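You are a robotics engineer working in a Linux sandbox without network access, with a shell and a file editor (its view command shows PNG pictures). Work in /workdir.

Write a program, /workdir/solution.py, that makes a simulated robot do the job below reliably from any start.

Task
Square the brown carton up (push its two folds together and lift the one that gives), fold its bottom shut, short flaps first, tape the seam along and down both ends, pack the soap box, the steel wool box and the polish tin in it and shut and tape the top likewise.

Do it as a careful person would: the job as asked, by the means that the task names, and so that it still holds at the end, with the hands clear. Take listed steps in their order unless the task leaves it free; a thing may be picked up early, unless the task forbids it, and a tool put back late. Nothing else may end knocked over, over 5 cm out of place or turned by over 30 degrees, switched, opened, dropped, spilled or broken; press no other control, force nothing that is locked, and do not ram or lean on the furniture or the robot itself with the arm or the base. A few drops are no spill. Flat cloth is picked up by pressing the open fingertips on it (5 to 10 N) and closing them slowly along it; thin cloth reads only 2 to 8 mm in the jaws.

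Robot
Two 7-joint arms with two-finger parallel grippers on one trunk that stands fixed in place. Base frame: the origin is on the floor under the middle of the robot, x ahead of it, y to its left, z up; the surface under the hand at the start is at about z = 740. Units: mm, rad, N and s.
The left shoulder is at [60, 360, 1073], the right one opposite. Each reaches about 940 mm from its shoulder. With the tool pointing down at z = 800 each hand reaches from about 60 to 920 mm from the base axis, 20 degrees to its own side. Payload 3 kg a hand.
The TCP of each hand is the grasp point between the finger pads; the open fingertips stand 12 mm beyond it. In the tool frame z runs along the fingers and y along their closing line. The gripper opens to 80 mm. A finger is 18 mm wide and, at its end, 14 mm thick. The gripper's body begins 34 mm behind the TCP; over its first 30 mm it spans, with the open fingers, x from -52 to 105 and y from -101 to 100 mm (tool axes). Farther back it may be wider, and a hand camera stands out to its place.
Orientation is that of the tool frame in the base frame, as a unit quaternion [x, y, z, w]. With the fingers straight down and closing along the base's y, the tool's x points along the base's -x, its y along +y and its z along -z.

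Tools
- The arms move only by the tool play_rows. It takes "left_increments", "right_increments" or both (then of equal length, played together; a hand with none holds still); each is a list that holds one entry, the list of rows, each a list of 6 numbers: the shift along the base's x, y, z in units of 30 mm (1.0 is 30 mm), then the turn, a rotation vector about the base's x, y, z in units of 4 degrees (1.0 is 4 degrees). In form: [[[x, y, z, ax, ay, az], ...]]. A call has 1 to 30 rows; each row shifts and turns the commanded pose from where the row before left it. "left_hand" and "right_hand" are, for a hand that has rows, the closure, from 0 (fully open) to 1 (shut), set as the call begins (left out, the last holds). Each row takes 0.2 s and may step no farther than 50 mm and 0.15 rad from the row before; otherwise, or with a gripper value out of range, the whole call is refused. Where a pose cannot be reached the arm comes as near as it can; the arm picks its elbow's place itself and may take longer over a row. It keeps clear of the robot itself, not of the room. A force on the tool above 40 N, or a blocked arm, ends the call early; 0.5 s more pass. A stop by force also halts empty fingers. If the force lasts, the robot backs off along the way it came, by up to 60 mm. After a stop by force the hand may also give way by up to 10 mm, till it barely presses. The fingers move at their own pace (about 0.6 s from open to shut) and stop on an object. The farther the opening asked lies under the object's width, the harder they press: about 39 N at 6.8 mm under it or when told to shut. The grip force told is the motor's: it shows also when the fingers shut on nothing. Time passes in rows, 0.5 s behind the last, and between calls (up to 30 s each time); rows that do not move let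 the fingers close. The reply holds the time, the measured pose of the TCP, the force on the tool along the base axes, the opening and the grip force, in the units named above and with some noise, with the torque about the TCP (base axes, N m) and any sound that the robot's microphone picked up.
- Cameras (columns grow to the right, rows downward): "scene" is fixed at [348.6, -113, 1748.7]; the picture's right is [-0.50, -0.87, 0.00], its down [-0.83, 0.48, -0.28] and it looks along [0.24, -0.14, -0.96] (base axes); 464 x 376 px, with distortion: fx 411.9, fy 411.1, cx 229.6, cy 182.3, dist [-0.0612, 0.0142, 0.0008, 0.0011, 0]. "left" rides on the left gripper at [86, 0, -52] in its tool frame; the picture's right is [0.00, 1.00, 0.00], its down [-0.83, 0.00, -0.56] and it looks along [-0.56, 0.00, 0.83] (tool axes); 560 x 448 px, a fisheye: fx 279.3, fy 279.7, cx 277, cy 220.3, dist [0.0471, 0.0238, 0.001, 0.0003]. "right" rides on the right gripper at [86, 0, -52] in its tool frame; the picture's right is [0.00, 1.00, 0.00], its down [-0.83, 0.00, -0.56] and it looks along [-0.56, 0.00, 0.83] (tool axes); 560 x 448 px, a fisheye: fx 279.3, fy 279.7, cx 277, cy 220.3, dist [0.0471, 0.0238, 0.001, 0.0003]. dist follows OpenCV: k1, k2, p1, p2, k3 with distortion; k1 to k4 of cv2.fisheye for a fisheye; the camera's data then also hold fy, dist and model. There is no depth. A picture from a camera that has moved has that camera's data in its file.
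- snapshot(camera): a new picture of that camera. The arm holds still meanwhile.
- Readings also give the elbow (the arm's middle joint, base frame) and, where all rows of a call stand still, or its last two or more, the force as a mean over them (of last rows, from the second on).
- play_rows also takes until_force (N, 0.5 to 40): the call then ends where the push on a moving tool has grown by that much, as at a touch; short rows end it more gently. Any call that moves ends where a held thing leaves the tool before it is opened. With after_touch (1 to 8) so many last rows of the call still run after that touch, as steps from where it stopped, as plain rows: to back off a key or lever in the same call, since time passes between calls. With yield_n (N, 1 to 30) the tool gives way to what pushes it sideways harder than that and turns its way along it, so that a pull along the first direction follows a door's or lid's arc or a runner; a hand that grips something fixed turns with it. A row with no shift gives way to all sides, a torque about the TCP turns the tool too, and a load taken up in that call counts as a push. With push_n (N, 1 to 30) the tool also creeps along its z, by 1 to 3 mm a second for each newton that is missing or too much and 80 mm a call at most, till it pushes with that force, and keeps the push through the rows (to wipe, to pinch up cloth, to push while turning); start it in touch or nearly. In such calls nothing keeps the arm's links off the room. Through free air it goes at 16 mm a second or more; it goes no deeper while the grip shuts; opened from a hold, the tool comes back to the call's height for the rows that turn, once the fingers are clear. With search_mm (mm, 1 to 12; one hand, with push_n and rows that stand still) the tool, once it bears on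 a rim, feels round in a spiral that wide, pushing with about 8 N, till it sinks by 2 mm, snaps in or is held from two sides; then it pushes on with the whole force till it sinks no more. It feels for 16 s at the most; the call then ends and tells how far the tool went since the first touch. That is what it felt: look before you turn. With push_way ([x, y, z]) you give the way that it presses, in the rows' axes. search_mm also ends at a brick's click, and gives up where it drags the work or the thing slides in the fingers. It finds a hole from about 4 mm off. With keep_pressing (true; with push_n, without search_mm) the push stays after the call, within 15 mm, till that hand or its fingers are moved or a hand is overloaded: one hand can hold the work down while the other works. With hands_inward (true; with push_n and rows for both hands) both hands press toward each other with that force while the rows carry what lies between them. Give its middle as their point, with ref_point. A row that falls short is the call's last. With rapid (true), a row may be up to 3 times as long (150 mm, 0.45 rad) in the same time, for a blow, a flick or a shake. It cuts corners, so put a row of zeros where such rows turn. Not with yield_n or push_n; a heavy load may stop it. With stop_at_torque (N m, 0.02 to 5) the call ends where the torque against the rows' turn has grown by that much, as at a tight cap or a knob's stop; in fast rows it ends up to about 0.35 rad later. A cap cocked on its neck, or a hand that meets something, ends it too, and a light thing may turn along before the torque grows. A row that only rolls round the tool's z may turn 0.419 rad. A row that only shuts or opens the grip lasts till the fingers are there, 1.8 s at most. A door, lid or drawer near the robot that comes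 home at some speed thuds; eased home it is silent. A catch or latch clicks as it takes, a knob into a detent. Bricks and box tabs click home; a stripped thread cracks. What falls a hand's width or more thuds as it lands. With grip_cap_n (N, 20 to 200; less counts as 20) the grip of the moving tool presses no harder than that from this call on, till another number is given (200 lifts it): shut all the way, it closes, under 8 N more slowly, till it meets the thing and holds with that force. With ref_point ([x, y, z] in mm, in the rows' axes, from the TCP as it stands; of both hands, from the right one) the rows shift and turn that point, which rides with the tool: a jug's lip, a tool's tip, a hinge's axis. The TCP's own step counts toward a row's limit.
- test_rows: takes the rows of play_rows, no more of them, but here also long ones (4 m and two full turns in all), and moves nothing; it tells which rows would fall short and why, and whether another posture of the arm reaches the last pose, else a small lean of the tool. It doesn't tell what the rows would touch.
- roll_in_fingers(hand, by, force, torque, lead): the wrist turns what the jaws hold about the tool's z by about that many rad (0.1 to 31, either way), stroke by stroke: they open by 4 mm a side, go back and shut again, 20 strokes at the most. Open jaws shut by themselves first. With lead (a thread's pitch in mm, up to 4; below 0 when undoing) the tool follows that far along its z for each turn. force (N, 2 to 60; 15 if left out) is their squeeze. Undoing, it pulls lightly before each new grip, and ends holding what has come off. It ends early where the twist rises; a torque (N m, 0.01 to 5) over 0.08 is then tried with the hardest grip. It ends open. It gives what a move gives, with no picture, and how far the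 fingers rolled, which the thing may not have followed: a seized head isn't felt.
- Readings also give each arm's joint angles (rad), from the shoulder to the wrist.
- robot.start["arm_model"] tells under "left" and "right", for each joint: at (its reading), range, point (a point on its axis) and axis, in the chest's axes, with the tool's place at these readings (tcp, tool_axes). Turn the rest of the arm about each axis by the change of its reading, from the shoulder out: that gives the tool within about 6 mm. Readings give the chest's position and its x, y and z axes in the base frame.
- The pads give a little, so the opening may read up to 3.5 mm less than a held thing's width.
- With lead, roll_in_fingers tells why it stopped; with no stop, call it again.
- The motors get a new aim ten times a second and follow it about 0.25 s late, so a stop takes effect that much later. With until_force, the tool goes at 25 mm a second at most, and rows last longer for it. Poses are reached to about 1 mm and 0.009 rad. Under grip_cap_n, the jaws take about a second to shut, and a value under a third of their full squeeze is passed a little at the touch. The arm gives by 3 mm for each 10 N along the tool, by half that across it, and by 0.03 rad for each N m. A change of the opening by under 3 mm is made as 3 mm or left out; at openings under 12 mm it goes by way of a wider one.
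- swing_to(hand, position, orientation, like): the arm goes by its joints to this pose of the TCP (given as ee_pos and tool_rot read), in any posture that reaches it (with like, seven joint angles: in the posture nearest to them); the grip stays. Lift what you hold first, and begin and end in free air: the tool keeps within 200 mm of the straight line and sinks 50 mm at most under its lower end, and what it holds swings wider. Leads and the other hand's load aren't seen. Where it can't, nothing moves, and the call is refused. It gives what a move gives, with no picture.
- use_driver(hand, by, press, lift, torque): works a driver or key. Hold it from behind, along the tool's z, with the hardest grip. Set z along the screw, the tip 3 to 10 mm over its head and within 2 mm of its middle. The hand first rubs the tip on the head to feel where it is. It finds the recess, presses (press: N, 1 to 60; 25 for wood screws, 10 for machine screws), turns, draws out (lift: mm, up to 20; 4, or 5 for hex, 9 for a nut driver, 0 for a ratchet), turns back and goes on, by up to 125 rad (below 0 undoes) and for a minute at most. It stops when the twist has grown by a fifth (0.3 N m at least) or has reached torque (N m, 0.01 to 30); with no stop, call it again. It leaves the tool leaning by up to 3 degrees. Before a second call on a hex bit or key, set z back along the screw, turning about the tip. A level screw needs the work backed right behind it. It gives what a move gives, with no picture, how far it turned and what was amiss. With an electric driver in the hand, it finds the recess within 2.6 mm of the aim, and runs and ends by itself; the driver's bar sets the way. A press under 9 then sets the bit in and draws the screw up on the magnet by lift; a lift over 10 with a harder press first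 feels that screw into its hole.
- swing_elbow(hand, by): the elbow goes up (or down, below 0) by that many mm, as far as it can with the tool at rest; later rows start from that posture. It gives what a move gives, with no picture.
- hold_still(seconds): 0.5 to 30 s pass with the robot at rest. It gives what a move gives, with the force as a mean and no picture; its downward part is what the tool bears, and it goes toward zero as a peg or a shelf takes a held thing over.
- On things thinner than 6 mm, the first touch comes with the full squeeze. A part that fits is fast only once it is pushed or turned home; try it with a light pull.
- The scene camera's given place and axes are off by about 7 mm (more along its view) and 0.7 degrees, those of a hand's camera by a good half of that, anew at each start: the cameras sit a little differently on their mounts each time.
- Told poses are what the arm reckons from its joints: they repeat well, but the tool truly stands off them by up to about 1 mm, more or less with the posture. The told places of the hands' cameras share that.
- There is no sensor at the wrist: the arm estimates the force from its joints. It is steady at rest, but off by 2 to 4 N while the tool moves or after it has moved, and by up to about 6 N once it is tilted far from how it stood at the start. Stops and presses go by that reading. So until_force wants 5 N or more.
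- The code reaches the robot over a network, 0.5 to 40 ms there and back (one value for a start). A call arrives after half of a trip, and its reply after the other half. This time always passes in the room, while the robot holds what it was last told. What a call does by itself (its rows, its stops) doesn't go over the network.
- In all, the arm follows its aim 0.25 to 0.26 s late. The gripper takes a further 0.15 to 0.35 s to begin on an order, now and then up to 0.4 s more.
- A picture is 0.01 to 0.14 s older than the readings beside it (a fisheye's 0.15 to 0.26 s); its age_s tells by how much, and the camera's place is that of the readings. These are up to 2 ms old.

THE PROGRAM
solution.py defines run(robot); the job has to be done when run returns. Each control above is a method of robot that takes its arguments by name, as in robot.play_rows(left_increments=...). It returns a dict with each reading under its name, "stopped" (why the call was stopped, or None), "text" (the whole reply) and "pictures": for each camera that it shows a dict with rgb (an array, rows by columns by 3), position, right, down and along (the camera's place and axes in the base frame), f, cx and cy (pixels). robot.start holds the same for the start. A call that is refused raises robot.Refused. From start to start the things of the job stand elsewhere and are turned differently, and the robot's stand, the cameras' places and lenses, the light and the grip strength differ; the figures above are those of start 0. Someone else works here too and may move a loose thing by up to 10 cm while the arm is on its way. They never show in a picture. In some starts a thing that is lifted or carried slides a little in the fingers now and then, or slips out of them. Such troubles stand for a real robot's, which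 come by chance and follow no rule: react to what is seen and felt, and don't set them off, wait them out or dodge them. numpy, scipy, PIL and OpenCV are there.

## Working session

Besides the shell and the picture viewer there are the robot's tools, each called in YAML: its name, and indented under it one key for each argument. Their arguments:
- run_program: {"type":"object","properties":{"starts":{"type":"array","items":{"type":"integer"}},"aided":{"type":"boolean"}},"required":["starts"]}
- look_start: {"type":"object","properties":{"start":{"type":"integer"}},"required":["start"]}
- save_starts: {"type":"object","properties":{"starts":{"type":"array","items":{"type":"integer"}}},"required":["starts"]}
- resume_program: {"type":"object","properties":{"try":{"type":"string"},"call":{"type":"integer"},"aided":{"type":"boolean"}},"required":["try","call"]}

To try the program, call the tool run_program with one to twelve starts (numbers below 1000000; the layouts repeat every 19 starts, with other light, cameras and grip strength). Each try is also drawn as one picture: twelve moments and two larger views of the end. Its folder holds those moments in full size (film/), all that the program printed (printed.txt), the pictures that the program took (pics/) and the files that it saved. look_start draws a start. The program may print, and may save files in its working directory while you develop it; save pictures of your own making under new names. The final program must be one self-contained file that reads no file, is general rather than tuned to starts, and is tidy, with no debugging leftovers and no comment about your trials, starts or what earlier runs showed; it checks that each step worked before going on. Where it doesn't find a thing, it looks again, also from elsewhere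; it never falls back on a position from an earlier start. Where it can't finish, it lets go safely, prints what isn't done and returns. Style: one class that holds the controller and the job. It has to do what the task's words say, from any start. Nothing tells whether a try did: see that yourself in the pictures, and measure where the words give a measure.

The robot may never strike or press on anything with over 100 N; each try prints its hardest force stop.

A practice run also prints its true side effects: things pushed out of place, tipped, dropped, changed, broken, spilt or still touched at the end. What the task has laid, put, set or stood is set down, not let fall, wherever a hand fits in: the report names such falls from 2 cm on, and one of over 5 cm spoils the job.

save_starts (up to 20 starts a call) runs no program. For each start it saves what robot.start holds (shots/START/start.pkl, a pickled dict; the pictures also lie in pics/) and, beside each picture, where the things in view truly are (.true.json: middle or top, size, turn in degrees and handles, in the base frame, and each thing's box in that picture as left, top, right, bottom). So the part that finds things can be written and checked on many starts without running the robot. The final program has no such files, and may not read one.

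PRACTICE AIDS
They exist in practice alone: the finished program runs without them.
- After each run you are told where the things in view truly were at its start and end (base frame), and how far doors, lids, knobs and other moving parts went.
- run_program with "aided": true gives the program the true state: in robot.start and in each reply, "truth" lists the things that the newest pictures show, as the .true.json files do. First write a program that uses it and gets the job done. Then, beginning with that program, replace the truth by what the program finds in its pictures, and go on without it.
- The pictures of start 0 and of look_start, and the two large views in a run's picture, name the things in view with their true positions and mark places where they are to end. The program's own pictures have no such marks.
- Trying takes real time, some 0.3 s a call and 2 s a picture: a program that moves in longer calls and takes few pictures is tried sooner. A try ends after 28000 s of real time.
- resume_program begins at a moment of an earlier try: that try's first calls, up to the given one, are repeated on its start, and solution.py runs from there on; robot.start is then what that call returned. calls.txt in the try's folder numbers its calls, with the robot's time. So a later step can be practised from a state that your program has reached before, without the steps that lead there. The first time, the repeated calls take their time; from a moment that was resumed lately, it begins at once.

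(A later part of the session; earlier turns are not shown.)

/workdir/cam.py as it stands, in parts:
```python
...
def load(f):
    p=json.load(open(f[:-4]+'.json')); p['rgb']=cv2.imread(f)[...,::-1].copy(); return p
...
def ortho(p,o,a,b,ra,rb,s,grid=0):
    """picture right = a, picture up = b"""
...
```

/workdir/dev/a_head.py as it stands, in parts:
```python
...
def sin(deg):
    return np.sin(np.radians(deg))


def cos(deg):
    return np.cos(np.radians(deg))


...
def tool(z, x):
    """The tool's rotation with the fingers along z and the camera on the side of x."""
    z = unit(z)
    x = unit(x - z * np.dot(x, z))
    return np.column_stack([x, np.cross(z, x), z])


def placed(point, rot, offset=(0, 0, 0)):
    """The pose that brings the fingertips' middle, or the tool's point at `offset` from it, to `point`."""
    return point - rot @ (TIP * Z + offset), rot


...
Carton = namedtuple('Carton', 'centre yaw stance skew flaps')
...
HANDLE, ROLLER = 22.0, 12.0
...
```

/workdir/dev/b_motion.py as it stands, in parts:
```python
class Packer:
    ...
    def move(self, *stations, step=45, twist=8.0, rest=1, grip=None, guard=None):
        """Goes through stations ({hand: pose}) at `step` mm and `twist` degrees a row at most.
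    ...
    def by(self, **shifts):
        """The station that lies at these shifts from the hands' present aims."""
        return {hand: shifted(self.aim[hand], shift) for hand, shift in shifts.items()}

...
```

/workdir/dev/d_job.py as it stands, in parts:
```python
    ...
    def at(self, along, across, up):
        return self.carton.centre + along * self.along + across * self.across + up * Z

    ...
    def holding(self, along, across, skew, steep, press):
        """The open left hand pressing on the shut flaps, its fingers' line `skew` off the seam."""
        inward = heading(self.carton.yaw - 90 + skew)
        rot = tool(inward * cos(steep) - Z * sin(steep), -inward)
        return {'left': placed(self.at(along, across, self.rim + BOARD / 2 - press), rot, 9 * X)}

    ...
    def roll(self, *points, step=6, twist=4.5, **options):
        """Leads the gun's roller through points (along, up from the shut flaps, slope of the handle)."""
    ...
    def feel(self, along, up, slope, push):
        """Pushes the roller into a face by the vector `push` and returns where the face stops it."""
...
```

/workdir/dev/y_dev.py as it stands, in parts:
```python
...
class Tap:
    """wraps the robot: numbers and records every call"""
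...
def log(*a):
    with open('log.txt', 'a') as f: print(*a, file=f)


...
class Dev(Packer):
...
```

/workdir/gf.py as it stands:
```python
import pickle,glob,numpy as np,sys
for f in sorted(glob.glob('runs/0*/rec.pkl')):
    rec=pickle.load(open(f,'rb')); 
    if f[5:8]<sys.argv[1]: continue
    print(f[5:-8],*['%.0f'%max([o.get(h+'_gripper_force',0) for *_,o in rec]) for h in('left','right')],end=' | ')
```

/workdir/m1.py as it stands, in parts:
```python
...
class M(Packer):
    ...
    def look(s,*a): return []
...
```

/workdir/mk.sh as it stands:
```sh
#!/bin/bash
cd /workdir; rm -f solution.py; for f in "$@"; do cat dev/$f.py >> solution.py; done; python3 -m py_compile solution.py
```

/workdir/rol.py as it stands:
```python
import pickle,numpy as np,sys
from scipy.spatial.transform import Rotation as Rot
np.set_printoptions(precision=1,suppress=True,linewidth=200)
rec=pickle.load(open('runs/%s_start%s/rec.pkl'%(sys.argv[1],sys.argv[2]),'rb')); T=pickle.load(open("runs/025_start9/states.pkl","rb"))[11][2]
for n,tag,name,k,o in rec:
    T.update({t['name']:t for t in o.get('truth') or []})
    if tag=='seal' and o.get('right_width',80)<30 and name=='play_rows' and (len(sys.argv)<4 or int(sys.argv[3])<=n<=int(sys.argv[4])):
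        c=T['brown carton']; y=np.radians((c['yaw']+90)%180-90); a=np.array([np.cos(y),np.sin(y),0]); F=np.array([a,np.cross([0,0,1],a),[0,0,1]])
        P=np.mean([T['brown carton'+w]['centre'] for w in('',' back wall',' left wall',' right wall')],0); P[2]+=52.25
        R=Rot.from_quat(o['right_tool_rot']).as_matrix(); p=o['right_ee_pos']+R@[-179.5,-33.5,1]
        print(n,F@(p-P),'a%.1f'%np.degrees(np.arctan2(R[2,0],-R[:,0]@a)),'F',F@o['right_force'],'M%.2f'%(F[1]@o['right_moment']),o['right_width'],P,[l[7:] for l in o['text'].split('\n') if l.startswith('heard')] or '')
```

```bash
cd /workdir && ./lg 038 30 7 7 | tail -12; python3 - <<'E'
import pickle,numpy as np
rec=pickle.load(open('runs/031_start0/rec.pkl','rb'))
for n,tag,name,k,o in rec:
    if n in (231,):
        for t in o['truth']:
            if 'top flap' in t['name'] or t['name'] in('soap box','polish tin','steel wool box') or 'wall' in t['name']: print({k:v for k,v in t.items() if k not in('box',)})
E
```

```text
== step 7 fold_short_flaps [] after call 118 t=202
@119 L-2,-1,0 w40 R2,0,1 w80 [514,10,866] y-90 t90 B0,0,0,0 T1,0,0,0 W90
@121 [516,10,867]
@122 [513,10,881] t92 B0,-1,0,0 W89
@123 [575,88,880] y-168 W87
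@124 [577,86,867] y-167 t90 B0,0,0,0
@125 [576,85,866] y-168
 measured bottom up [589.3 9.7] y12.2 s2.5 [-1. 1. 1. -1.] m1.62 err [0.3 0.2] 2.4
@134 [572,85,866] B0,0,144,138 W89
@137 B0,0,87,84
 measured bottom up [587.5 10.3] y12 s-0 [88. 83. 1. -1.] m1.68 err [0. 0.3] 0.3
{'name': 'soap box', 'centre': [437.0, 12.0, 764.0], 'size': [90.0, 50.0, 34.0], 'yaw': 102.0, 'tilt': 0, 'foot_top_z': [747.0, 781.0]}
{'name': 'steel wool box', 'centre': [506.0, 28.0, 764.0], 'size': [100.0, 52.0, 40.0], 'yaw': -78.0, 'tilt': 0, 'foot_top_z': [743.0, 784.0]}
{'name': 'polish tin', 'centre': [578.0, 68.0, 763.0], 'size': [56.0, 56.0, 32.0], 'yaw': -123.0, 'tilt': 0, 'foot_top_z': [747.0, 779.0]}
{'name': 'brown carton left wall', 'centre': [402.0, -18.0, 792.0], 'moves': 'turns', 'axis': [0.0, 0.0, -1.0], 'pivot': [419.0, -91.0, 792.0], 'now': 90.4, 'shut_open': [90.0, 0.0]}
{'name': 'brown carton right wall', 'centre': [620.0, 30.0, 792.0], 'moves': 'turns', 'axis': [0.0, 0.0, -1.0], 'pivot': [603.0, 103.0, 792.0], 'now': 90.4, 'shut_open': [90.0, 0.0]}
{'name': 'brown carton right top flap', 'centre': [597.0, 25.0, 809.0], 'handles': [[578.0, 21.0, 786.0]], 'moves': 'turns', 'axis': [0.21, -0.98, 0.0], 'pivot': [620.0, 30.0, 839.0], 'now': 141.0, 'shut_open': [90.0, 0.0]}
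{'name': 'brown carton left top flap', 'centre': [426.0, -13.0, 810.0], 'handles': [[446.0, -9.0, 788.0]], 'moves': 'turns', 'axis': [-0.21, 0.98, 0.0], 'pivot': [402.0, -18.0, 839.0], 'now': 138.6, 'shut_open': [90.0, 0.0]}
{'name': 'brown carton back wall', 'centre': [527.0, -69.0, 792.0], 'moves': 'turns', 'axis': [0.0, 0.0, -1.0], 'pivot': [634.0, -44.0, 792.0], 'now': 89.6, 'shut_open': [90.0, 0.0]}
{'name': 'brown carton back top flap', 'centre': [532.0, -94.0, 872.0], 'handles': [[536.0, -113.0, 894.0]], 'moves': 'turns', 'axis': [-0.98, -0.21, 0.0], 'pivot': [527.0, -69.0, 843.0], 'now': -41.1, 'shut_open': [90.0, 0.0]}
{'name': 'brown carton front top flap', 'centre': [490.0, 106.0, 872.0], 'handles': [[486.0, 125.0, 894.0]], 'moves': 'turns', 'axis': [0.98, 0.21, 0.0], 'pivot': [495.0, 81.0, 843.0], 'now': -41.1, 'shut_open': [90.0, 0.0]}
```

```bash
cd /workdir && cat ed.py m2.py | head -70
python3 rol.py 038 37 | head -60
```

```text
"""from ed import *; rep('d_job', old, new)"""
def rep(f,a,b,n=1):
    p='/workdir/dev/%s.py'%f; s=open(p).read(); assert s.count(a)==n,(s.count(a),a); open(p,'w').write(s.replace(a,b))
def block(f,a,b,new):
    p='/workdir/dev/%s.py'%f; s=open(p).read(); i=s.index(a); j=s.index(b,i) if b else len(s); open(p,'w').write(s[:i]+new+s[j:])
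import m1,sys
from multiprocessing import Pool
import io,contextlib
def f(a):
    b=io.StringIO()
    with contextlib.redirect_stdout(b): m1.go(a[0],a[1:],only=True)
    return b.getvalue()
if __name__=='__main__':
    with Pool(2) as p:
        for o in p.map(f,eval(sys.argv[1])): print(o,end='')
150 [  40.1 -585.7 -149.2] a-0.0 F [ 0.3 -0.5  2.1] M-0.16 22.1 [511.5   8.5 918.2] 
152 [  55.2 -584.8  -98.3] a30.0 F [ 1.1  1.2 -3.4] M0.15 22.1 [511.5   8.  918.2] 
153 [ -26.9 -536.9   72.9] a29.9 F [ 0.4  0.1 -5.5] M0.30 22.1 [511.5   8.  918.2] 
154 [93.   1.5 71.5] a76.0 F [-0.3  1.9 -4.7] M0.10 22.1 [511.5   8.5 918.2] 
156 [134.1   2.2  32. ] a76.0 F [-1.   2.6 -4.4] M0.06 22.1 [511.5   8.2 918.2] 
157 [129.4   0.7 -44.2] a75.9 F [ 0.3  2.7 -4.1] M0.19 22.1 [511.5   8.2 918.2] 
158 [122.3   0.8 -43.9] a74.6 F [ 5.2  2.6 -5.4] M-0.46 22.1 [511.5   8.2 918.2] 
159 [118.7   1.7  -8.4] a74.7 F [ 3.   2.  -4.8] M-0.56 22.4 [511.5   8.2 918.2] ['rip']
160 [95.4  1.4 21.9] a75.9 F [ 0.2  2.1 -5.2] M0.05 22.1 [511.5   8.2 918.2] 
161 [95.6  1.5 12.4] a75.7 F [-1.3  3.4  1.9] M-0.06 22.1 [511.5   8.2 918.2] ['rip']
162 [56.8  1.7 12.2] a72.0 F [ 0.2  2.8 -0.7] M0.07 22.1 [511.5   8.2 918.2] ['rip, rip']
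163 [57.1  1.4 12.2] a71.9 F [-0.1  3.2  0.9] M0.09 22.1 [511.5   8.8 918.2] 
164 [57.4  1.7 12.3] a71.8 F [ 0.4  3.2 -0.9] M0.01 22.1 [511.5   8.  918.2] 
165 [-106.8    0.1   11.3] a42.7 F [0.5 3.4 1. ] M-0.46 22.1 [511.5   8.5 918.2] ['rip, rip, rip, rip, rip']
166 [-140.    -0.4  -16.4] a44.9 F [ 0.4  2.5 -4.1] M0.19 22.1 [511.5   8.5 918.2] 
167 [-126.8    0.7  -19. ] a42.9 F [-4.2  2.1 -2.8] M0.59 22.1 [511.5   8.5 918.2] 
168 [-125.3    1.   -45.8] a42.7 F [-2.4  3.9 -2.4] M0.52 22.1 [511.5   8.5 918.2] 
169 [-124.9    1.1  -44.7] a50.3 F [-4.4  3.6 -4.7] M0.48 22.4 [511.5   8.5 918.2] ['snap']
170 [-152.4    0.2  -37.2] a49.6 F [-0.3  2.8 -3.9] M0.14 22.4 [511.5   8.5 918.2] 
171 [-152.4    0.9   53.2] a69.5 F [-0.4  1.7 -6.5] M0.16 22.1 [511.5   8.5 918.2] 
172 [-153.3    1.1   53.3] a69.9 F [-0.3  1.6 -6.2] M0.12 22.1 [511.5   8.5 918.2] 
173 [-153.1    0.8   53.2] a69.9 F [-0.   2.3 -4.4] M0.18 22.1 [511.5   8.5 918.2] 
174 [  54.5 -586.4  -97.5] a30.2 F [ 1.1  2.5 -4.2] M0.28 22.1 [511.5   8.5 918.2] 
175 [  43.  -585.9 -146.2] a6.5 F [ 1.4 -0.8 -3.1] M0.29 22.1 [511.5   8.5 918.2] 
176 [  39.5 -586.  -147.3] a0.3 F [ 0.1  0.2 -3.3] M0.01 22.1 [511.5   8.5 918.2] 
212 [  42.1 -582.6 -147.6] a-0.2 F [ 0.9 -1.1  2.3] M-0.27 22.1 [511.5   9.  918.2] 
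214 [  58.  -582.1  -97.1] a30.0 F [ 1.   0.9 -6.2] M0.28 22.1 [511.5   9.  918.2] 
215 [ -24.3 -534.3   73.2] a30.0 F [ 0.1 -0.8 -4.7] M0.19 22.1 [511.5   9.  918.2] 
216 [94.4  0.8 72.5] a76.0 F [-0.4  1.7 -5.2] M0.11 22.1 [511.5   9.  918.2] 
218 [135.5   1.1  32. ] a76.0 F [-0.6  3.  -4.4] M0.04 22.1 [511.5   9.  918.2] 
219 [130.8   1.3 -44. ] a76.0 F [-0.7  1.9 -3.5] M0.04 22.1 [511.5   9.  918.2] 
220 [123.9   1.1 -43.3] a74.8 F [ 2.6  2.6 -5.2] M-0.55 22.1 [511.5   9.  918.2] 
221 [120.6   0.6 -42.9] a74.7 F [ 4.6  3.3 -5.6] M-0.65 22.4 [511.5   9.  918.2] ['rip']
222 [116.4   0.8  -8.1] a74.8 F [ 3.2  3.1 -6.2] M-0.60 22.6 [511.5   9.  918.2] 
223 [93.1  1.1 22.5] a75.9 F [ 1.2  3.1 -5.6] M0.09 22.1 [511.5   9.  918.2] 
224 [92.6  0.8 12. ] a76.0 F [ 0.3  2.7 -2. ] M0.09 22.1 [511.5   9.  918.2] 
225 [55.   0.6 12.3] a71.9 F [-0.7  1.3  0.3] M0.08 22.1 [511.5   9.  918.2] ['snap, rip, rip']
226 [54.9  1.2 12.4] a72.0 F [-1.5  1.6  1.8] M0.09 22.1 [511.5   9.  918.2] 
227 [54.5  0.8 12.3] a71.9 F [-1.2  1.9  0.4] M0.05 22.1 [512.    9.  918.2] 
228 [-109.5   -1.8   11.6] a42.6 F [-1.1  2.3 -0.4] M-0.13 22.1 [511.8   9.  918.2] ['rip, rip, rip, rip']
229 [-142.6   -2.5  -16.4] a45.0 F [ 0.4  2.7 -4.2] M0.26 22.1 [511.8   9.  918.2] 
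230 [-128.3   -2.8  -17.2] a42.5 F [-2.4  3.4 -6.1] M0.49 22.1 [512.    9.  918.2] 
231 [-126.4   -2.7  -44. ] a42.2 F [-0.   3.2 -3.9] M0.36 22.1 [512.    9.  918.2] 
232 [-126.9   -2.7  -43.7] a50.2 F [-4.1  2.2 -4.4] M0.53 22.1 [512.    9.  918.2] ['snap']
233 [-156.6   -3.4  -37. ] a50.0 F [-1.2  1.9 -4.5] M0.21 22.1 [512.    9.  918.2] 
234 [-156.1   -2.3   53.7] a69.7 F [-1.4  3.6 -5.4] M0.18 22.1 [512.    9.  918.2] 
235 [-156.7   -2.3   53.3] a70.0 F [-0.9  3.9 -5.3] M0.19 22.1 [512.    9.  918.2] 
236 [-156.7   -2.9   53.4] a70.0 F [-1.2  3.7 -3. ] M0.16 22.1 [512.    9.  918.2] 
237 [  55.2 -582.6  -97.2] a30.4 F [-0.3 -0.3 -3.2] M0.10 22.1 [512.    9.  918.2] 
238 [  43.5 -581.3 -145.3] a6.2 F [ 1.   0.4 -3.2] M0.23 22.1 [512.    9.  918.2] 
239 [  40.6 -581.1 -146.6] a0.2 F [ 0.5 -0.2 -2.2] M0.01 22.1 [512.    9.  918.2] 
```

```bash
cd /workdir && python3 gf.py 038; for s in 3 26 30; do echo == $s; python3 rol.py 038 $s | sed -n '6,8p;15,18p' | cut -c1-62,80-; done; grep -h contrast runs/038*/log.txt; cat legs.py
```

```text
038_start26 33 33 | 038_start3 23 24 | 038_start30 29 29 | 038_start37 20 20 | == 3
143 [129.9   0.4 -45.9] a76.1 F [ 0.1 -2.8 -4.3] M0.34 21.9 [5 
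144 [123.9  -0.1 -44.7] a74.6 F [ 4.2 -2.3 -2.4] M-0.33 21.9 [] ['rip']
145 [120.4  -0.3 -10.3] a74.6 F [ 4.3 -3.1 -2.8] M-0.18 22.3 [] ['rip']
152 [-137.9    0.8  -18.4] a45.2 F [ 0.6 -0.3 -3.6] M0.51 21.9.2] 
153 [-124.8    1.6  -19.9] a43.0 F [-2.7 -2.4 -3. ] M0.87 22.3.2] 
154 [-123.2    1.1  -47.1] a42.9 F [-2.2 -3.5 -3. ] M0.89 22.4.2] ['rip']
155 [-123.6    0.8  -46.5] a50.8 F [-2.8 -2.3 -4.1] M0.79 22.4.2] ['snap']
== 26
156 [128.2   2.2 -45.6] a76.1 F [-2.6  1.1 -4.8] M-0.32 22.0 [] 
157 [123.8   1.2 -44.9] a74.4 F [ 3.4  1.3 -4.6] M-1.07 22.0 [] ['rip']
158 [121.1   0.5 -10.1] a74.4 F [ 1.8  1.4 -3.1] M-1.04 22.0 [] ['rip']
165 [-139.     1.5  -18.6] a45.3 F [-2.6  2.1 -3.5] M-0.14 22.8.2] 
166 [-127.3    2.6  -20.7] a43.2 F [-7.3  2.4 -3.1] M0.53 22.0.2] ['rip']
167 [-126.9    2.7  -47.3] a43.0 F [-6.3  0.3 -4.3] M0.35 22.0.2] ['rip']
168 [-128.     2.3  -46.6] a50.8 F [-6.7 -0.3 -5.6] M0.39 22.0.2] ['snap']
== 30
162 [129.5   1.5 -45.8] a76.0 F [-1.   1.3 -4.6] M0.21 22.0 [5 
163 [124.    0.4 -45.1] a74.5 F [ 4.2  2.4 -5.8] M-0.62 22.0 [] ['rip']
164 [121.3  -0.   -9.4] a74.5 F [ 5.2  1.9 -4.1] M-0.71 22.1 [] ['rip']
171 [-138.7   -0.4  -18.6] a45.3 F [-1.1  0.5 -2.9] M0.19 22.0.2] 
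172 [-126.8    1.3  -19.6] a43.1 F [-4.9  1.5 -3. ] M0.73 22.1.2] ['rip']
173 [-126.1    1.2  -47.2] a42.9 F [-4.4  2.  -3.5] M0.70 22.1.2] ['rip']
174 [-126.5   -0.2  -46.1] a50.8 F [-5.8  0.5 -3.2] M0.79 22.3.2] ['snap']
   contrast 12 12 72 70 66 66 47 44 67 71 61 65
   contrast 15 11 71 69 66 66 8 35 68 71 68 65
   contrast 12 12 72 72 64 63 41 43 64 70 61 62
   contrast 1
   contrast 13 14 66 68 68 62 2
import pickle,glob,cam,numpy as np,cv2,sys
L=[]
for k,n in enumerate(sys.argv[2:]):
    o=pickle.load(open(glob.glob('runs/%s/snap_%03d_*'%(sys.argv[1],int(n)))[0],'rb')); p=list(o['pictures'].values())[0]
    c={t['name']:t for t in o['truth']}['brown carton']; y=np.radians((c['yaw']+90)%180-90); a=np.array([np.cos(y),np.sin(y),0]); nn=np.cross([0,0,1],a)
    P=np.array(c['centre'])-77*nn+[0,0,52.25]; w=1-2*(k%2)
    L.append(cam.ortho(p,P+w*a*113.75,w*nn,[0,0,1],(-50,50),(-105,10),3,10))
cv2.imwrite('v/a.png',np.hstack(L))
```

```bash
cd /workdir && cat > dev/e3.py <<'E'


def restore(robot, run, step, n):
    tap = Tap(robot, n); p = Dev(tap); aim = p.aim
    _, saved, T = pickle.load(open('/workdir/runs/%s/states.pkl' % run, 'rb'))[step]
    p.__dict__.update(saved); p.carton = Carton(*p.carton); p.aim = aim; tap.T = {**T, **tap.T}; tap.tag = 'seal'
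    return p, tap
E
cat > dev/e4.py <<'E'


def run(robot):
    p, tap = restore(robot, '038_start37', 8, 166)
    try:
        end = 125.5 + 1
        for d in (0, 3, 5, 7, 9, 11, 13, 16, 19):
            p.roll((-end + d, -20, 42), step=2.5, rest=3)
        p.roll((-end - 6, -20, 42), rest=3)
        p.roll((-end - 6, -47, 42), rest=3)
        for a in (36, 30, 25, 20):
            p.roll((-end - 6, -47, a), rest=3)
            for d in (4, 7, 10):
                p.roll((-end + d, -47, a), step=2.5, rest=3)
            p.roll((-end - 6, -47, a), rest=3)
    except Trouble as e: log('FAILED', e)
    pickle.dump(tap.rec, open('rec.pkl', 'wb'))
E
./mk.sh $(cat parts) y_dev e3 e4
```

```text
(no output)
```

resume_program:
  try: "038_start37"
  call: 166
  aided: true

```text
start 37: the program ran to its end; ended at 391 s after 31 calls; force stops 0; side effects: stock box front bottom is still touched; tape gun is still touched; picture: runs/039_start37/film.png
truly, at the start (base frame, mm): brown carton middle [421.0, -222.0, 742.0], turned -76.0 degrees; soap box middle [525.0, 120.0, 757.0], turned -98.0 degrees; brown carton inside top [378.0, -232.0, 818.0], turned -76.0 degrees; steel wool box middle [493.0, -12.0, 760.0], turned -25.0 degrees; polish tin middle [338.0, 95.0, 756.0], turned 177.0 degrees; brown carton back wall middle [457.0, -367.0, 751.0], turned to 178.0 degrees (shut 90.0, open 0.0); brown carton back bottom flap middle [370.0, -388.0, 751.0], turned to 0.0 degrees (shut 90.0, open 0.0); brown carton back top flap middle [543.0, -346.0, 751.0], turned to 0.0 degrees (shut 90.0, open 0.0); brown carton left wall middle [413.0, -187.0, 748.0], turned to 2.0 degrees (shut 90.0, open 0.0); brown carton front bottom flap middle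 [335.0, -243.0, 742.0], turned to 0.0 degrees (shut 90.0, open 0.0); brown carton front top flap middle [507.0, -201.0, 742.0], turned to 0.0 degrees (shut 90.0, open 0.0); brown carton left bottom flap middle [330.0, -208.0, 748.0], turned to 0.0 degrees (shut 90.0, open 0.0); brown carton left top flap middle [495.0, -167.0, 748.0], turned to 0.0 degrees (shut 90.0, open 0.0); red tape gun middle [524.0, -536.0, 769.0], turned 10.0 degrees
truly, at the end (base frame, mm): brown carton middle [496.0, 84.0, 866.0], turned -168.0 degrees; soap box middle [437.0, 354.0, 757.0], turned 0.0 degrees; brown carton inside top [513.0, 9.0, 911.0], turned -168.0 degrees; steel wool box middle [562.0, 353.0, 760.0], turned 0.0 degrees; polish tin middle [679.0, 366.0, 756.0], turned -143.0 degrees; brown carton front bottom flap middle [505.0, 47.0, 917.0], turned to 90.3 degrees (shut 90.0, open 0.0); red tape gun middle [271.0, -43.0, 963.0], turned 11.0 degrees; brown carton right bottom flap middle [440.0, -7.0, 913.0], turned to 90.0 degrees (shut 90.0, open 0.0); brown carton left bottom flap middle [584.0, 25.0, 913.0], turned to 90.0 degrees (shut 90.0, open 0.0); brown carton back bottom flap middle [519.0, -29.0, 917.0], turned to 89.9 degrees (shut 90.0, open 0.0); brown carton right wall middle [402.0, -15.0, 866.0], turned to 89.2 degrees (shut 90.0, open 0.0); brown carton left wall middle [621.0, 32.0, 866.0], turned to 89.2 degrees (shut 90.0, open 0.0); brown carton back wall middle [527.0, -66.0, 866.0], turned to 90.8 degrees (shut 90.0, open 0.0); brown carton front top flap middle [497.0, 84.0, 778.0], turned to 0.6 degrees (shut 90.0, open 0.0); brown carton right top flap middle [402.0, -14.0, 781.0], turned to -0.0 degrees (shut 90.0, open 0.0); brown carton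 left top flap middle [621.0, 32.0, 781.0], turned to 0.2 degrees (shut 90.0, open 0.0)
truly, parts that move: brown carton back wall turns from 90 (shut) to 0 (open) degrees: 178 at the start, 45 to 178 on the way, 90.8 at the end; brown carton back bottom flap turns from 90 (shut) to 0 (open) degrees: 0 at the start, 0 to 90.3 on the way, 89.9 at the end; brown carton back top flap turns from 90 (shut) to 0 (open) degrees: 0 at the start, 0 to 1.8 on the way, 1 at the end; brown carton left wall turns from 90 (shut) to 0 (open) degrees: 2 at the start, 2 to 135 on the way, 89.2 at the end; brown carton front bottom flap turns from 90 (shut) to 0 (open) degrees: 0 at the start, -1.9 to 90.3 on the way, 90.3 at the end; brown carton front top flap turns from 90 (shut) to 0 (open) degrees: 0 at the start, 0 to 1 on the way, 0.6 at the end; brown carton left bottom flap turns from 90 (shut) to 0 (open) degrees: 0 at the start, 0 to 142.2 on the way, 90 at the end; brown carton left top flap turns from 90 (shut) to 0 (open) degrees: 0 at the start, 0 to 0.3 on the way, 0.2 at the end
```

```bash
cd /workdir && python3 rol.py 039 37; grep -E "FAIL|j[0-9]" runs/039_start37/log.txt | sed -E 's/.*(@[0-9]+).*(j[0-9]:[0-9.]+).*/\1 \2/' | tr '\n' ' '
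```

```text
167 [-128.9    3.9  -19.9] a42.3 F [-1.8  2.3 -3.6] M0.34 22.1 [512.2   6.  918.2] ['rip']
168 [-127.2    4.   -19.6] a42.7 F [-4.3  2.2 -3.5] M0.57 22.1 [512.2   6.  918.2] 
169 [-125.2    4.4  -20.4] a42.7 F [-4.9  2.9 -2.9] M0.58 22.4 [512.2   6.  918.2] 
170 [-123.6    4.4  -20.8] a42.7 F [-4.7  2.9 -2.8] M0.63 22.6 [512.2   6.  918.2] 
171 [-121.7    4.1  -20.3] a42.8 F [-4.9  2.7 -2.9] M0.63 22.9 [512.2   6.  918.2] 
172 [-119.3    4.5  -20.1] a42.7 F [-5.3  2.6 -3.9] M0.62 23.1 [512.5   6.  918.2] 
173 [-117.4    4.6  -20.7] a42.7 F [-5.5  3.  -3.7] M0.64 23.4 [512.5   6.  918.2] 
174 [-115.     4.4  -21.1] a42.9 F [-5.1  2.3 -3.4] M0.65 23.7 [512.5   6.  918.2] 
175 [-112.     3.8  -21.4] a42.9 F [-5.2  1.8 -3.6] M0.65 23.9 [512.5   6.  918.2] ['rip, snap']
176 [-133.5    4.   -18.8] a42.0 F [-0.5  2.5 -4.9] M0.17 24.2 [512.5   6.  918.2] 
177 [-133.6    3.2  -45.5] a41.9 F [ 0.2  1.7 -2.8] M0.27 24.2 [512.5   6.  918.2] 
178 [-134.2    3.2  -46.4] a36.0 F [ 0.1  3.7 -5.9] M0.25 24.2 [512.5   6.  918.2] 
179 [-123.8    3.7  -46.3] a36.0 F [-1.2  2.8 -5.7] M0.27 24.2 [512.5   6.  918.2] 
180 [-120.7    3.5  -46.3] a36.0 F [-0.6  2.8 -5.2] M0.30 24.2 [512.5   6.  918.2] 
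181 [-117.8    3.6  -46.3] a36.0 F [-0.2  3.4 -5. ] M0.36 24.2 [512.5   6.  918.2] 
182 [-133.4    2.7  -46.2] a36.0 F [ 1.1  2.  -4.2] M0.23 23.9 [512.5   6.  918.2] 
183 [-134.     3.1  -46.4] a30.2 F [-0.5  2.9 -4.9] M0.21 23.9 [512.5   6.  918.2] 
184 [-123.9    2.9  -46.2] a30.2 F [-0.1  2.3 -5.9] M0.21 23.9 [512.5   6.  918.2] 
185 [-120.6    3.1  -46.8] a30.2 F [-0.   2.4 -6. ] M0.23 23.9 [512.5   6.  918.2] 
186 [-117.9    3.2  -46.8] a30.2 F [-0.1  3.  -5.1] M0.21 23.9 [512.5   6.  918.2] 
187 [-134.     2.8  -46.4] a30.2 F [-0.3  2.3 -5.4] M0.21 23.9 [512.5   6.  918.2] 
188 [-133.2    3.   -45.8] a24.7 F [-0.2  2.1 -4.8] M0.25 23.9 [512.5   6.  918.2] 
189 [-123.     2.6  -45.1] a24.7 F [-2.5  3.2 -5.2] M0.21 23.9 [512.5   6.  918.2] 
190 [-120.5    3.1  -45.2] a24.7 F [-1.9  3.6 -5.1] M0.21 23.9 [512.5   6.  918.2] 
191 [-117.3    2.8  -45.9] a24.7 F [-1.7  3.1 -4.4] M0.23 23.9 [512.5   6.  918.2] 
192 [-133.3    2.4  -45.7] a24.7 F [ 0.1  4.1 -4.9] M0.12 23.9 [512.5   6.  918.2] 
193 [-133.3    2.4  -46.1] a19.9 F [ 0.9  3.2 -4.5] M0.25 23.9 [512.5   6.  918.2] 
194 [-123.6    2.1  -46. ] a19.9 F [-0.7  2.7 -4.9] M0.31 23.9 [512.5   6.  918.2] 
195 [-120.     2.2  -45.9] a19.9 F [-0.9  3.1 -5.1] M0.32 23.9 [512.5   6.  918.2] 
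196 [-117.4    2.1  -46. ] a19.9 F [-0.6  3.5 -4.7] M0.28 23.9 [512.5   6.  918.2] 
197 [-133.4    2.2  -45.6] a19.9 F [ 1.   2.6 -5.3] M0.26 23.9 [512.5   6.  918.2] 
@167 j4:0.11 @168 j4:0.11 @169 j4:0.12 @170 j4:0.13 @171 j4:0.13 @172 j4:0.14 @173 j4:0.14 @174 j4:0.15 @175 j4:0.16 @176 j4:0.09 @177 j4:0.10 @178 j4:0.06 @179 j4:0.09 @180 j4:0.10 @181 j4:0.11 @182 j4:0.06 @183 j4:0.04 @184 j4:0.07 @185 j4:0.08 @186 j4:0.08 @187 j4:0.04 @188 j4:0.02 @189 j4:0.05 @190 j4:0.06 @191 j4:0.07 @192 j4:0.02 @193 j4:0.01 @194 j4:0.04 @195 j4:0.05 @196 j4:0.05 @197 j4:0.01 
```

```bash
cd /workdir && cat > dev/e4.py <<'E'


def run(robot):
    p, tap = restore(robot, '038_start37', 8, 157)
    try:
        c0 = p.carton.centre
        E = 125.5
        plan = [((E + 1, -45), 76, (-1, 0), 0, 1.2), ((E + 1, -15), 76, (-1, 0), 0, 1.2), None,
                *[((a, 12), 60, (0, -1), off, 0.6) for a, off in zip((97, 65, 32, 0, -32, -65, -97), (0, 0, -6, -12, 6, 0, 0))], None,
                ((-E + 1, -20), 42, (1, 0), 0, 0.8), ((-E + 1, -45), 42, (1, 0), 0, 0.8)]
        for i, s in enumerate(plan):
            if s is None:
                if i == 2: p.roll((E + 6, -15, 76), (E + 6, 20, 76))
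                else: p.roll((-108, 18, 45), (-E - 3, 17, 50), (-E - 12, 2, 50), (-E - 11, -20, 45))
                continue
            pt, a, d, off, st = s; pt = np.array(pt, float); d = np.array(d, float)
            if pt[0] > 50 and pt[1] > 0: a = 74
            if pt[0] == 32:
                p.roll((62, 10, 72))
                p.move(p.by(left=16 * Z), p.holding(0, 54, 0, 46, -10), step=12, rest=0)
                p.move(p.holding(0, 54, 0, 46, 3), step=3)
                p.roll((62, 16, 72))
            p.carton = p.carton._replace(centre=c0 + off * p.across)
            base = (pt - 4 * d - p.roll((*(pt - 4 * d), a), rest=3)) @ d
            o = []
            for k in range(-2, 10):
                aim = pt + d * k * st
                f = (aim - p.roll((*aim, a), step=2.5, rest=2)) @ d - base
                h = [l[7:] for l in p.readings['text'].split('\n') if l.startswith('heard')]
                o.append('%.1f%s' % (f, h or ''))
                if h: break
            log('PATCH', pt, off, *o)
            p.roll((*(pt - 4 * d), a))
    except Trouble as e: log('FAILED', e)
    pickle.dump(tap.rec, open('rec.pkl', 'wb'))
E
./mk.sh $(cat parts) y_dev e3 e4
```

```text
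(no output)
```

resume_program:
  try: "038_start37"
  call: 157
  aided: true

```text
start 37: the program ran to its end; ended at 449 s after 103 calls; force stops 0; side effects: stock box front bottom is still touched; tape gun is still touched; picture: runs/040_start37/film.png
truly, at the start (base frame, mm): brown carton middle [421.0, -222.0, 742.0], turned -76.0 degrees; soap box middle [525.0, 120.0, 757.0], turned -98.0 degrees; brown carton inside top [378.0, -232.0, 818.0], turned -76.0 degrees; steel wool box middle [493.0, -12.0, 760.0], turned -25.0 degrees; polish tin middle [338.0, 95.0, 756.0], turned 177.0 degrees; brown carton back wall middle [457.0, -367.0, 751.0], turned to 178.0 degrees (shut 90.0, open 0.0); brown carton back bottom flap middle [370.0, -388.0, 751.0], turned to 0.0 degrees (shut 90.0, open 0.0); brown carton back top flap middle [543.0, -346.0, 751.0], turned to 0.0 degrees (shut 90.0, open 0.0); brown carton left wall middle [413.0, -187.0, 748.0], turned to 2.0 degrees (shut 90.0, open 0.0); brown carton front bottom flap middle [335.0, -243.0, 742.0], turned to 0.0 degrees (shut 90.0, open 0.0); brown carton front top flap middle [507.0, -201.0, 742.0], turned to 0.0 degrees (shut 90.0, open 0.0); brown carton left bottom flap middle [330.0, -208.0, 748.0], turned to 0.0 degrees (shut 90.0, open 0.0); brown carton left top flap middle [495.0, -167.0, 748.0], turned to 0.0 degrees (shut 90.0, open 0.0); red tape gun middle [524.0, -536.0, 769.0], turned 10.0 degrees
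truly, at the end (base frame, mm): brown carton middle [497.0, 84.0, 866.0], turned -168.0 degrees; soap box middle [437.0, 354.0, 757.0], turned 0.0 degrees; brown carton inside top [513.0, 9.0, 911.0], turned -168.0 degrees; steel wool box middle [562.0, 353.0, 760.0], turned 0.0 degrees; polish tin middle [679.0, 366.0, 756.0], turned -143.0 degrees; brown carton front bottom flap middle [505.0, 46.0, 917.0], turned to 90.3 degrees (shut 90.0, open 0.0); red tape gun middle [316.0, -32.0, 1003.0], turned 11.0 degrees; brown carton right bottom flap middle [440.0, -8.0, 913.0], turned to 90.0 degrees (shut 90.0, open 0.0); brown carton left bottom flap middle [584.0, 24.0, 913.0], turned to 90.0 degrees (shut 90.0, open 0.0); brown carton back bottom flap middle [519.0, -30.0, 917.0], turned to 89.8 degrees (shut 90.0, open 0.0); brown carton right wall middle [403.0, -15.0, 866.0], turned to 89.1 degrees (shut 90.0, open 0.0); brown carton left wall middle [621.0, 32.0, 866.0], turned to 89.1 degrees (shut 90.0, open 0.0); brown carton back wall middle [527.0, -67.0, 866.0], turned to 90.9 degrees (shut 90.0, open 0.0); brown carton front top flap middle [497.0, 84.0, 778.0], turned to 0.0 degrees (shut 90.0, open 0.0); brown carton right top flap middle [403.0, -15.0, 781.0], turned to -0.0 degrees (shut 90.0, open 0.0); brown carton left top flap middle [621.0, 32.0, 781.0], turned to 0.2 degrees (shut 90.0, open 0.0)
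truly, parts that move: brown carton back wall turns from 90 (shut) to 0 (open) degrees: 178 at the start, 45 to 178 on the way, 90.9 at the end; brown carton back bottom flap turns from 90 (shut) to 0 (open) degrees: 0 at the start, 0 to 90.3 on the way, 89.8 at the end; brown carton back top flap turns from 90 (shut) to 0 (open) degrees: 0 at the start, 0 to 1.9 on the way, 1.5 at the end; brown carton left wall turns from 90 (shut) to 0 (open) degrees: 2 at the start, 2 to 135 on the way, 89.1 at the end; brown carton front bottom flap turns from 90 (shut) to 0 (open) degrees: 0 at the start, -1.9 to 90.3 on the way, 90.3 at the end; brown carton front top flap turns from 90 (shut) to 0 (open) degrees: 0 at the start, -0.2 to 1 on the way, 0 at the end; brown carton left bottom flap turns from 90 (shut) to 0 (open) degrees: 0 at the start, 0 to 142.2 on the way, 90 at the end; brown carton left top flap turns from 90 (shut) to 0 (open) degrees: 0 at the start, 0 to 0.3 on the way, 0.2 at the end
```

```bash
cd /workdir && grep -E "PATCH|FAIL" runs/040_start37/log.txt; python3 rol.py 040 37 | grep -E "rip|snap"
```

```text
PATCH [126.5 -45. ] 0 -0.3 -0.5 -0.4 -0.4 0.8 1.5 2.7 2.3 3.1 3.5['rip']
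PATCH [126.5 -15. ] 0 -0.5 -0.3 -0.6 -0.2 1.1 1.8 3.0 3.7 3.6 3.7['rip']
PATCH [97. 12.] 0 0.0 0.1 0.6 1.1 1.7['rip']
PATCH [65. 12.] 0 0.1 -0.2 0.1 0.8 1.2['rip']
PATCH [32. 12.] -6 0.2 0.3 0.4 0.7 1.3['rip']
PATCH [ 0. 12.] -12 -0.1 0.1 -0.1 0.5 1.0['rip']
PATCH [-32.  12.] 6 -0.1 0.5 0.2 0.8 1.4 1.8['rip']
PATCH [-65.  12.] 0 -0.0 0.6 0.3 0.9 1.2['rip']
PATCH [-97.  12.] 0 0.7 0.7 1.3 1.6 2.1['rip']
PATCH [-124.5  -20. ] 0 -0.1 -0.2 -0.2 0.5 0.3 0.3 0.3['rip']
PATCH [-124.5  -45. ] 0 0.5 0.0 0.4 0.3 -0.1 0.5 1.6 2.2 1.9 2.6 1.4 2.2
168 [121.5   3.3 -44.3] a75.1 F [ 3.2  2.6 -3.4] M-0.65 22.1 [512.    5.8 918.2] ['rip']
180 [121.1   2.8 -15.2] a75.1 F [ 3.9  3.3 -4. ] M-0.61 22.1 [512.    5.8 918.2] ['rip']
188 [96.   4.8 12.4] a73.9 F [-1.2  2.7  2.9] M0.02 22.1 [512.    5.8 918.2] ['rip']
195 [64.3  5.1 12.3] a73.9 F [-0.6  2.6  2.5] M0.05 22.1 [512.2   5.8 918.2] ['rip']
206 [30.4 -1.8 12.3] a59.7 F [-0.6  2.6  0.7] M-0.06 22.1 [512.5   5.2 918.2] ['rip']
213 [-1.3 -7.7 12.5] a59.9 F [0.3 3.1 0.2] M-0.02 22.1 [512.5   5.2 918.2] ['rip']
221 [-33.4  10.4  12.4] a59.7 F [-0.2  1.8  1.4] M-0.08 22.1 [512.5   5.2 918.2] ['rip']
228 [-67.6   3.8  12.3] a59.8 F [-1.1  3.7  0.7] M-0.05 22.1 [512.8   5.2 918.2] ['rip']
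235 [-99.2   4.8  12.7] a59.8 F [-1.8  3.6  1.6] M-0.10 22.1 [512.8   5.2 918.2] ['rip']
245 [-124.4    4.8  -20.9] a42.4 F [-4.4  2.5 -3.9] M0.70 22.4 [512.8   5.8 918.2] ['rip']
```

```bash
cd /workdir
grep -n "def ortho" -A14 cam.py; ls runs/038_start37/snap_1[4-5]*; python3 - <<'E'
import pickle,glob,cam,numpy as np,cv2
f=sorted(glob.glob('runs/038_start37/snap_14*right*'))[-1]
o=pickle.load(open(f,'rb')); p=list(o['pictures'].values())[0]
c={t['name']:t for t in o['truth']}['red tape gun']; y=np.radians(c['yaw']); a=np.array([np.cos(y),np.sin(y),0]); nn=np.cross([0,0,1],a)
print(f,c,np.array([a,nn,[0,0,1]])@(p['position']-np.array(c['centre'])))
cv2.imwrite('v/a.png',cam.ortho(p,np.array(c['centre']),a,nn,(-160,170),(-80,80),3,20))
E
```

```text
21:def ortho(p,o,a,b,ra,rb,s,grid=0):
22-    """picture right = a, picture up = b"""
23-    A,B=np.meshgrid(np.arange(ra[0],ra[1],1/s),np.arange(rb[1],rb[0],-1/s))
24-    uv=project(p,np.asarray(o)+A[...,None]*np.asarray(a)+B[...,None]*np.asarray(b)).astype(np.float32)
25-    im=cv2.remap(p['rgb'][...,::-1].copy(),uv[...,0],uv[...,1],cv2.INTER_CUBIC)
26-    im=(255*(im/255.)**0.65).astype(np.uint8)
27-    if grid:
28-        g=im.copy()
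29-        for v in range(int(np.ceil(ra[0]/grid))*grid,int(ra[1]),grid):
30-            c=int(round((v-ra[0])*s)); cv2.line(g,(c,0),(c,9999),(255,255,0),1); cv2.putText(im,str(v),(c+1,10),0,0.35,(0,255,255),1)
31-        for v in range(int(np.ceil(rb[0]/grid))*grid,int(rb[1]),grid):
32-            c=int(round((rb[1]-v)*s)); cv2.line(g,(0,c),(9999,c),(255,255,0),1); cv2.putText(im,str(v),(0,c-1),0,0.35,(0,255,255),1)
33-        im=cv2.addWeighted(im,0.8,g,0.2,0)
34-    return im
runs/038_start37/snap_146_right.pkl
runs/038_start37/snap_147_right.pkl
runs/038_start37/snap_151_right.pkl
runs/038_start37/snap_155_right.pkl
runs/038_start37/snap_147_right.pkl {'name': 'red tape gun', 'centre': [524.0, -536.0, 769.0], 'size': [307.0, 125.0, 58.0], 'yaw': 10.0, 'tilt': 0, 'foot_top_z': [740.0, 798.0], 'handles': [[435.0, -569.0, 769.0]]} [-153.57142357  -19.22466806  222.8       ]
```

View /workdir/v/a.png

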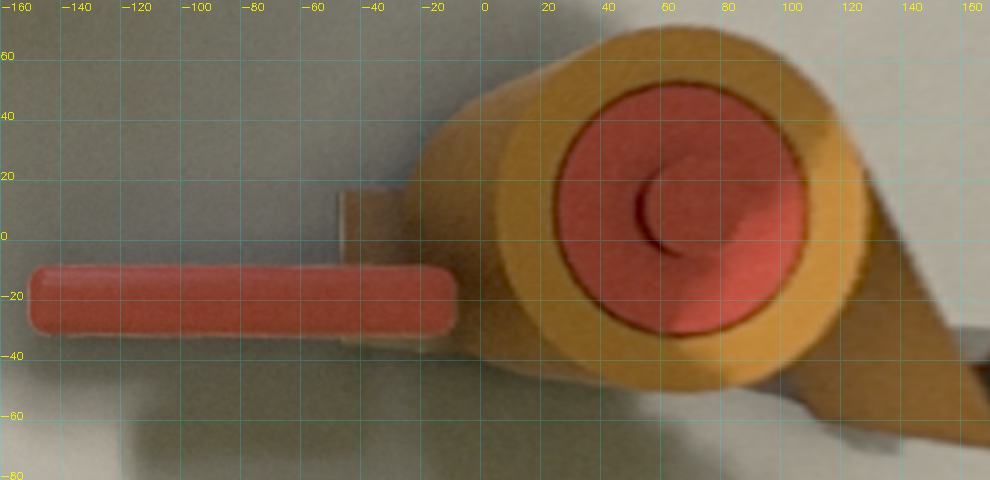

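```bash
cd /workdir && python3 - <<'E'
import pickle,glob,cam,numpy as np,cv2
best=[]
for f in sorted(glob.glob('runs/0[01]*/snap_*right*')+glob.glob('runs/0[01]*/snap_*left*')):
    try:
        o=pickle.load(open(f,'rb')); p=list(o['pictures'].values())[0]
        c={t['name']:t for t in o['truth']}['red tape gun']
    except Exception as e: continue
    if c['tilt']>2: continue
    y=np.radians(c['yaw']); a=np.array([np.cos(y),np.sin(y),0]); nn=np.cross([0,0,1],a)
    e=np.array([a,nn,[0,0,1]])@(p['position']-np.array(c['centre'])); best.append((np.linalg.norm(e-[100,-60,60]),f,e,p,c,a,nn))
best.sort(key=lambda b:b[0])
for b in best[:3]: print(b[:3])
_,f,e,p,c,a,nn=best[0]
cv2.imwrite('v/a.png',cam.ortho(p,np.array(c['centre'])-[0,0,26],a,nn,(-80,180),(-90,80),3.5,20))
E
```

```text
Traceback (most recent call last):
  File "<stdin>", line 13, in <module>
IndexError: list index out of range
```

View /workdir/v/a.png

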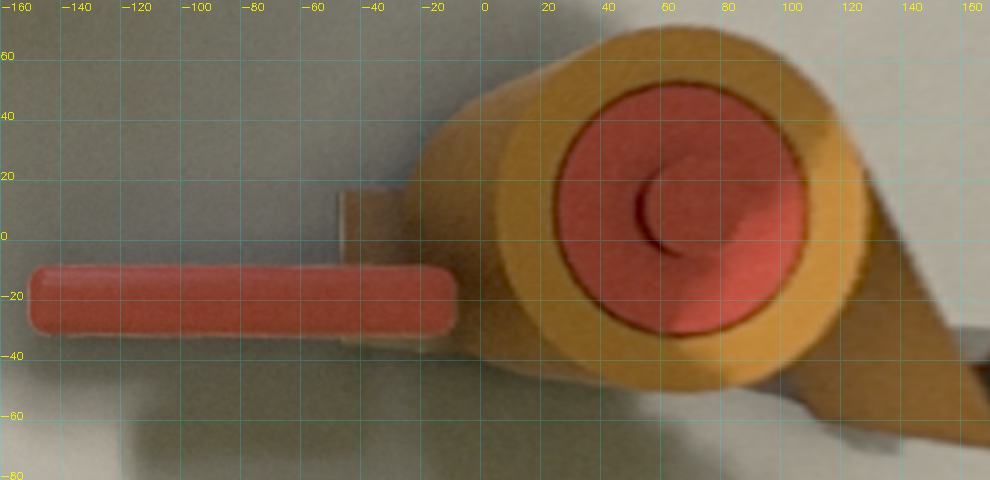

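```bash
cd /workdir && cat > dev/e4.py <<'E'


def run(robot):
    p, tap = restore(robot, '038_start37', 8, 157)
    try:
        E = 125.5
        def probe(pt, a, d, st, stop=None):
            pt = np.array(pt, float); d = np.array(d, float)
            base = (pt - 7 * d - p.roll((*(pt - 7 * d), a), rest=3)) @ d
            o = []
            for k in range(-2, 10):
                aim = pt + d * k * st
                f = (aim - p.roll((*aim, a), step=2.5, rest=2)) @ d - base
                h = [l[7:] for l in p.readings['text'].split('\n') if l.startswith('heard')]
                o.append('%.1f%s' % (f, h or ''))
                if h or stop and f > stop: break
            log('PATCH', pt, a, *o)
            p.roll((*(pt - 7 * d), a))
        p.roll((E + 8, -47, 76), (E + 8, 40, 76), (70, 40, 76)); p.look('left')
        p.roll((E + 8, 40, 76), (E + 8, -47, 76))
        for z, a in ((-47, 76), (-47, 66), (-47, 58), (-47, 50), (-38, 50)):
            probe((E + 2, z), a, (-1, 0), 1.2, 1.1)
        probe((E, -38), 58, (-1, 0), 1.2)
        probe((E, -15), 58, (-1, 0), 1.2)
        p.roll((E + 6, -15, 58), (E + 6, 20, 76), (98, 20, 76))
        top = p.feel(98, ROLLER, 76, (0, -3.5))[1]
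        p.roll((96, top - 3.5, 76), (60, top - 3.5, 72), step=5)
        p.move(p.by(left=16 * Z), p.holding(0, 54, 0, 46, -10), step=12, rest=0)
        p.move(p.holding(0, 54, 0, 46, 3), step=3)
        p.roll((-30, top - 4, 58), (-104, top - 5, 43), step=10)
        p.roll((-108, top + 4, 45), (-E - 3, top + 3, 50), (-E - 12, 2, 50), (-E - 11, -20, 45), rest=0)
        probe((-E, -22), 27, (1, 0), 0.8)
        probe((-E, -38), 27, (1, 0), 0.8)
        p.roll((-E - 4, -38, 42), (-E + 4, -38, 42))
        for slope in (50, 53, 56, 59):
            p.roll((-E + 4, -38, slope))
            if 'snap' in p.readings['text']:
                break
        p.roll((-E - 25, -40, slope), step=10, rest=0)
        p.roll((-E - 25, 50, 70), step=25, rest=0)
        p.move(p.by(left=20 * Z), step=10, rest=0)
        p.move(p.by(left=110 * Z + 110 * p.across), rest=0)
        p.move(p.by(right=100 * Z - 300 * Y + 100 * X), step=25)
        for side in (1, -1):
            inward = -p.across * cos(35) - side * p.along * sin(35)
            view = placed(p.at(210 * side, 115, p.rim + 115), tool(inward * cos(80) - Z * sin(80), -inward), (86, 0, -64))
            p.move({'left': view}); p.look('left')
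    except Trouble as e: log('FAILED', e)
    pickle.dump(tap.rec, open('rec.pkl', 'wb'))
E
./mk.sh $(cat parts) y_dev e3 e4
```

```text
(no output)
```

resume_program:
  try: "038_start37"
  call: 157
  aided: true

```text
start 37: the program ran to its end; ended at 435 s after 73 calls; force stops 0; side effects: tape gun is still touched; picture: runs/041_start37/film.png
truly, at the start (base frame, mm): brown carton middle [421.0, -222.0, 742.0], turned -76.0 degrees; soap box middle [525.0, 120.0, 757.0], turned -98.0 degrees; brown carton inside top [378.0, -232.0, 818.0], turned -76.0 degrees; steel wool box middle [493.0, -12.0, 760.0], turned -25.0 degrees; polish tin middle [338.0, 95.0, 756.0], turned 177.0 degrees; brown carton back wall middle [457.0, -367.0, 751.0], turned to 178.0 degrees (shut 90.0, open 0.0); brown carton back bottom flap middle [370.0, -388.0, 751.0], turned to 0.0 degrees (shut 90.0, open 0.0); brown carton back top flap middle [543.0, -346.0, 751.0], turned to 0.0 degrees (shut 90.0, open 0.0); brown carton left wall middle [413.0, -187.0, 748.0], turned to 2.0 degrees (shut 90.0, open 0.0); brown carton front bottom flap middle [335.0, -243.0, 742.0], turned to 0.0 degrees (shut 90.0, open 0.0); brown carton front top flap middle [507.0, -201.0, 742.0], turned to 0.0 degrees (shut 90.0, open 0.0); brown carton left bottom flap middle [330.0, -208.0, 748.0], turned to 0.0 degrees (shut 90.0, open 0.0); brown carton left top flap middle [495.0, -167.0, 748.0], turned to 0.0 degrees (shut 90.0, open 0.0); red tape gun middle [524.0, -536.0, 769.0], turned 10.0 degrees
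truly, at the end (base frame, mm): brown carton middle [496.0, 84.0, 866.0], turned -168.0 degrees; soap box middle [437.0, 354.0, 757.0], turned 0.0 degrees; brown carton inside top [512.0, 9.0, 911.0], turned -168.0 degrees; steel wool box middle [562.0, 353.0, 760.0], turned 0.0 degrees; polish tin middle [679.0, 366.0, 756.0], turned -143.0 degrees; red tape gun middle [463.0, -322.0, 1213.0], turned 10.0 degrees; brown carton right bottom flap middle [440.0, -7.0, 913.0], turned to 90.3 degrees (shut 90.0, open 0.0); brown carton right wall middle [402.0, -15.0, 866.0], turned to 89.2 degrees (shut 90.0, open 0.0); brown carton front bottom flap middle [504.0, 47.0, 917.0], turned to 90.3 degrees (shut 90.0, open 0.0); brown carton back bottom flap middle [519.0, -29.0, 917.0], turned to 90.2 degrees (shut 90.0, open 0.0); brown carton right top flap middle [402.0, -14.0, 782.0], turned to -0.0 degrees (shut 90.0, open 0.0); brown carton back wall middle [527.0, -66.0, 866.0], turned to 90.8 degrees (shut 90.0, open 0.0); brown carton left bottom flap middle [583.0, 25.0, 913.0], turned to 90.3 degrees (shut 90.0, open 0.0); brown carton front top flap middle [496.0, 84.0, 778.0], turned to 0.6 degrees (shut 90.0, open 0.0)
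truly, parts that move: brown carton back wall turns from 90 (shut) to 0 (open) degrees: 178 at the start, 90.7 to 178 on the way, 90.8 at the end; brown carton back bottom flap turns from 90 (shut) to 0 (open) degrees: 0 at the start, 0 to 90.4 on the way, 90.2 at the end; brown carton back top flap turns from 90 (shut) to 0 (open) degrees: 0 at the start, 0 to 0 on the way, 0 at the end; brown carton left wall turns from 90 (shut) to 0 (open) degrees: 2 at the start, 2 to 89.3 on the way, 89.2 at the end; brown carton front bottom flap turns from 90 (shut) to 0 (open) degrees: 0 at the start, 0 to 90.4 on the way, 90.3 at the end; brown carton front top flap turns from 90 (shut) to 0 (open) degrees: 0 at the start, 0 to 0.9 on the way, 0.6 at the end; brown carton left bottom flap turns from 90 (shut) to 0 (open) degrees: 0 at the start, 0 to 90.9 on the way, 90.3 at the end; brown carton left top flap turns from 90 (shut) to 0 (open) degrees: 0 at the start, 0 to 0.2 on the way, 0.2 at the end
```

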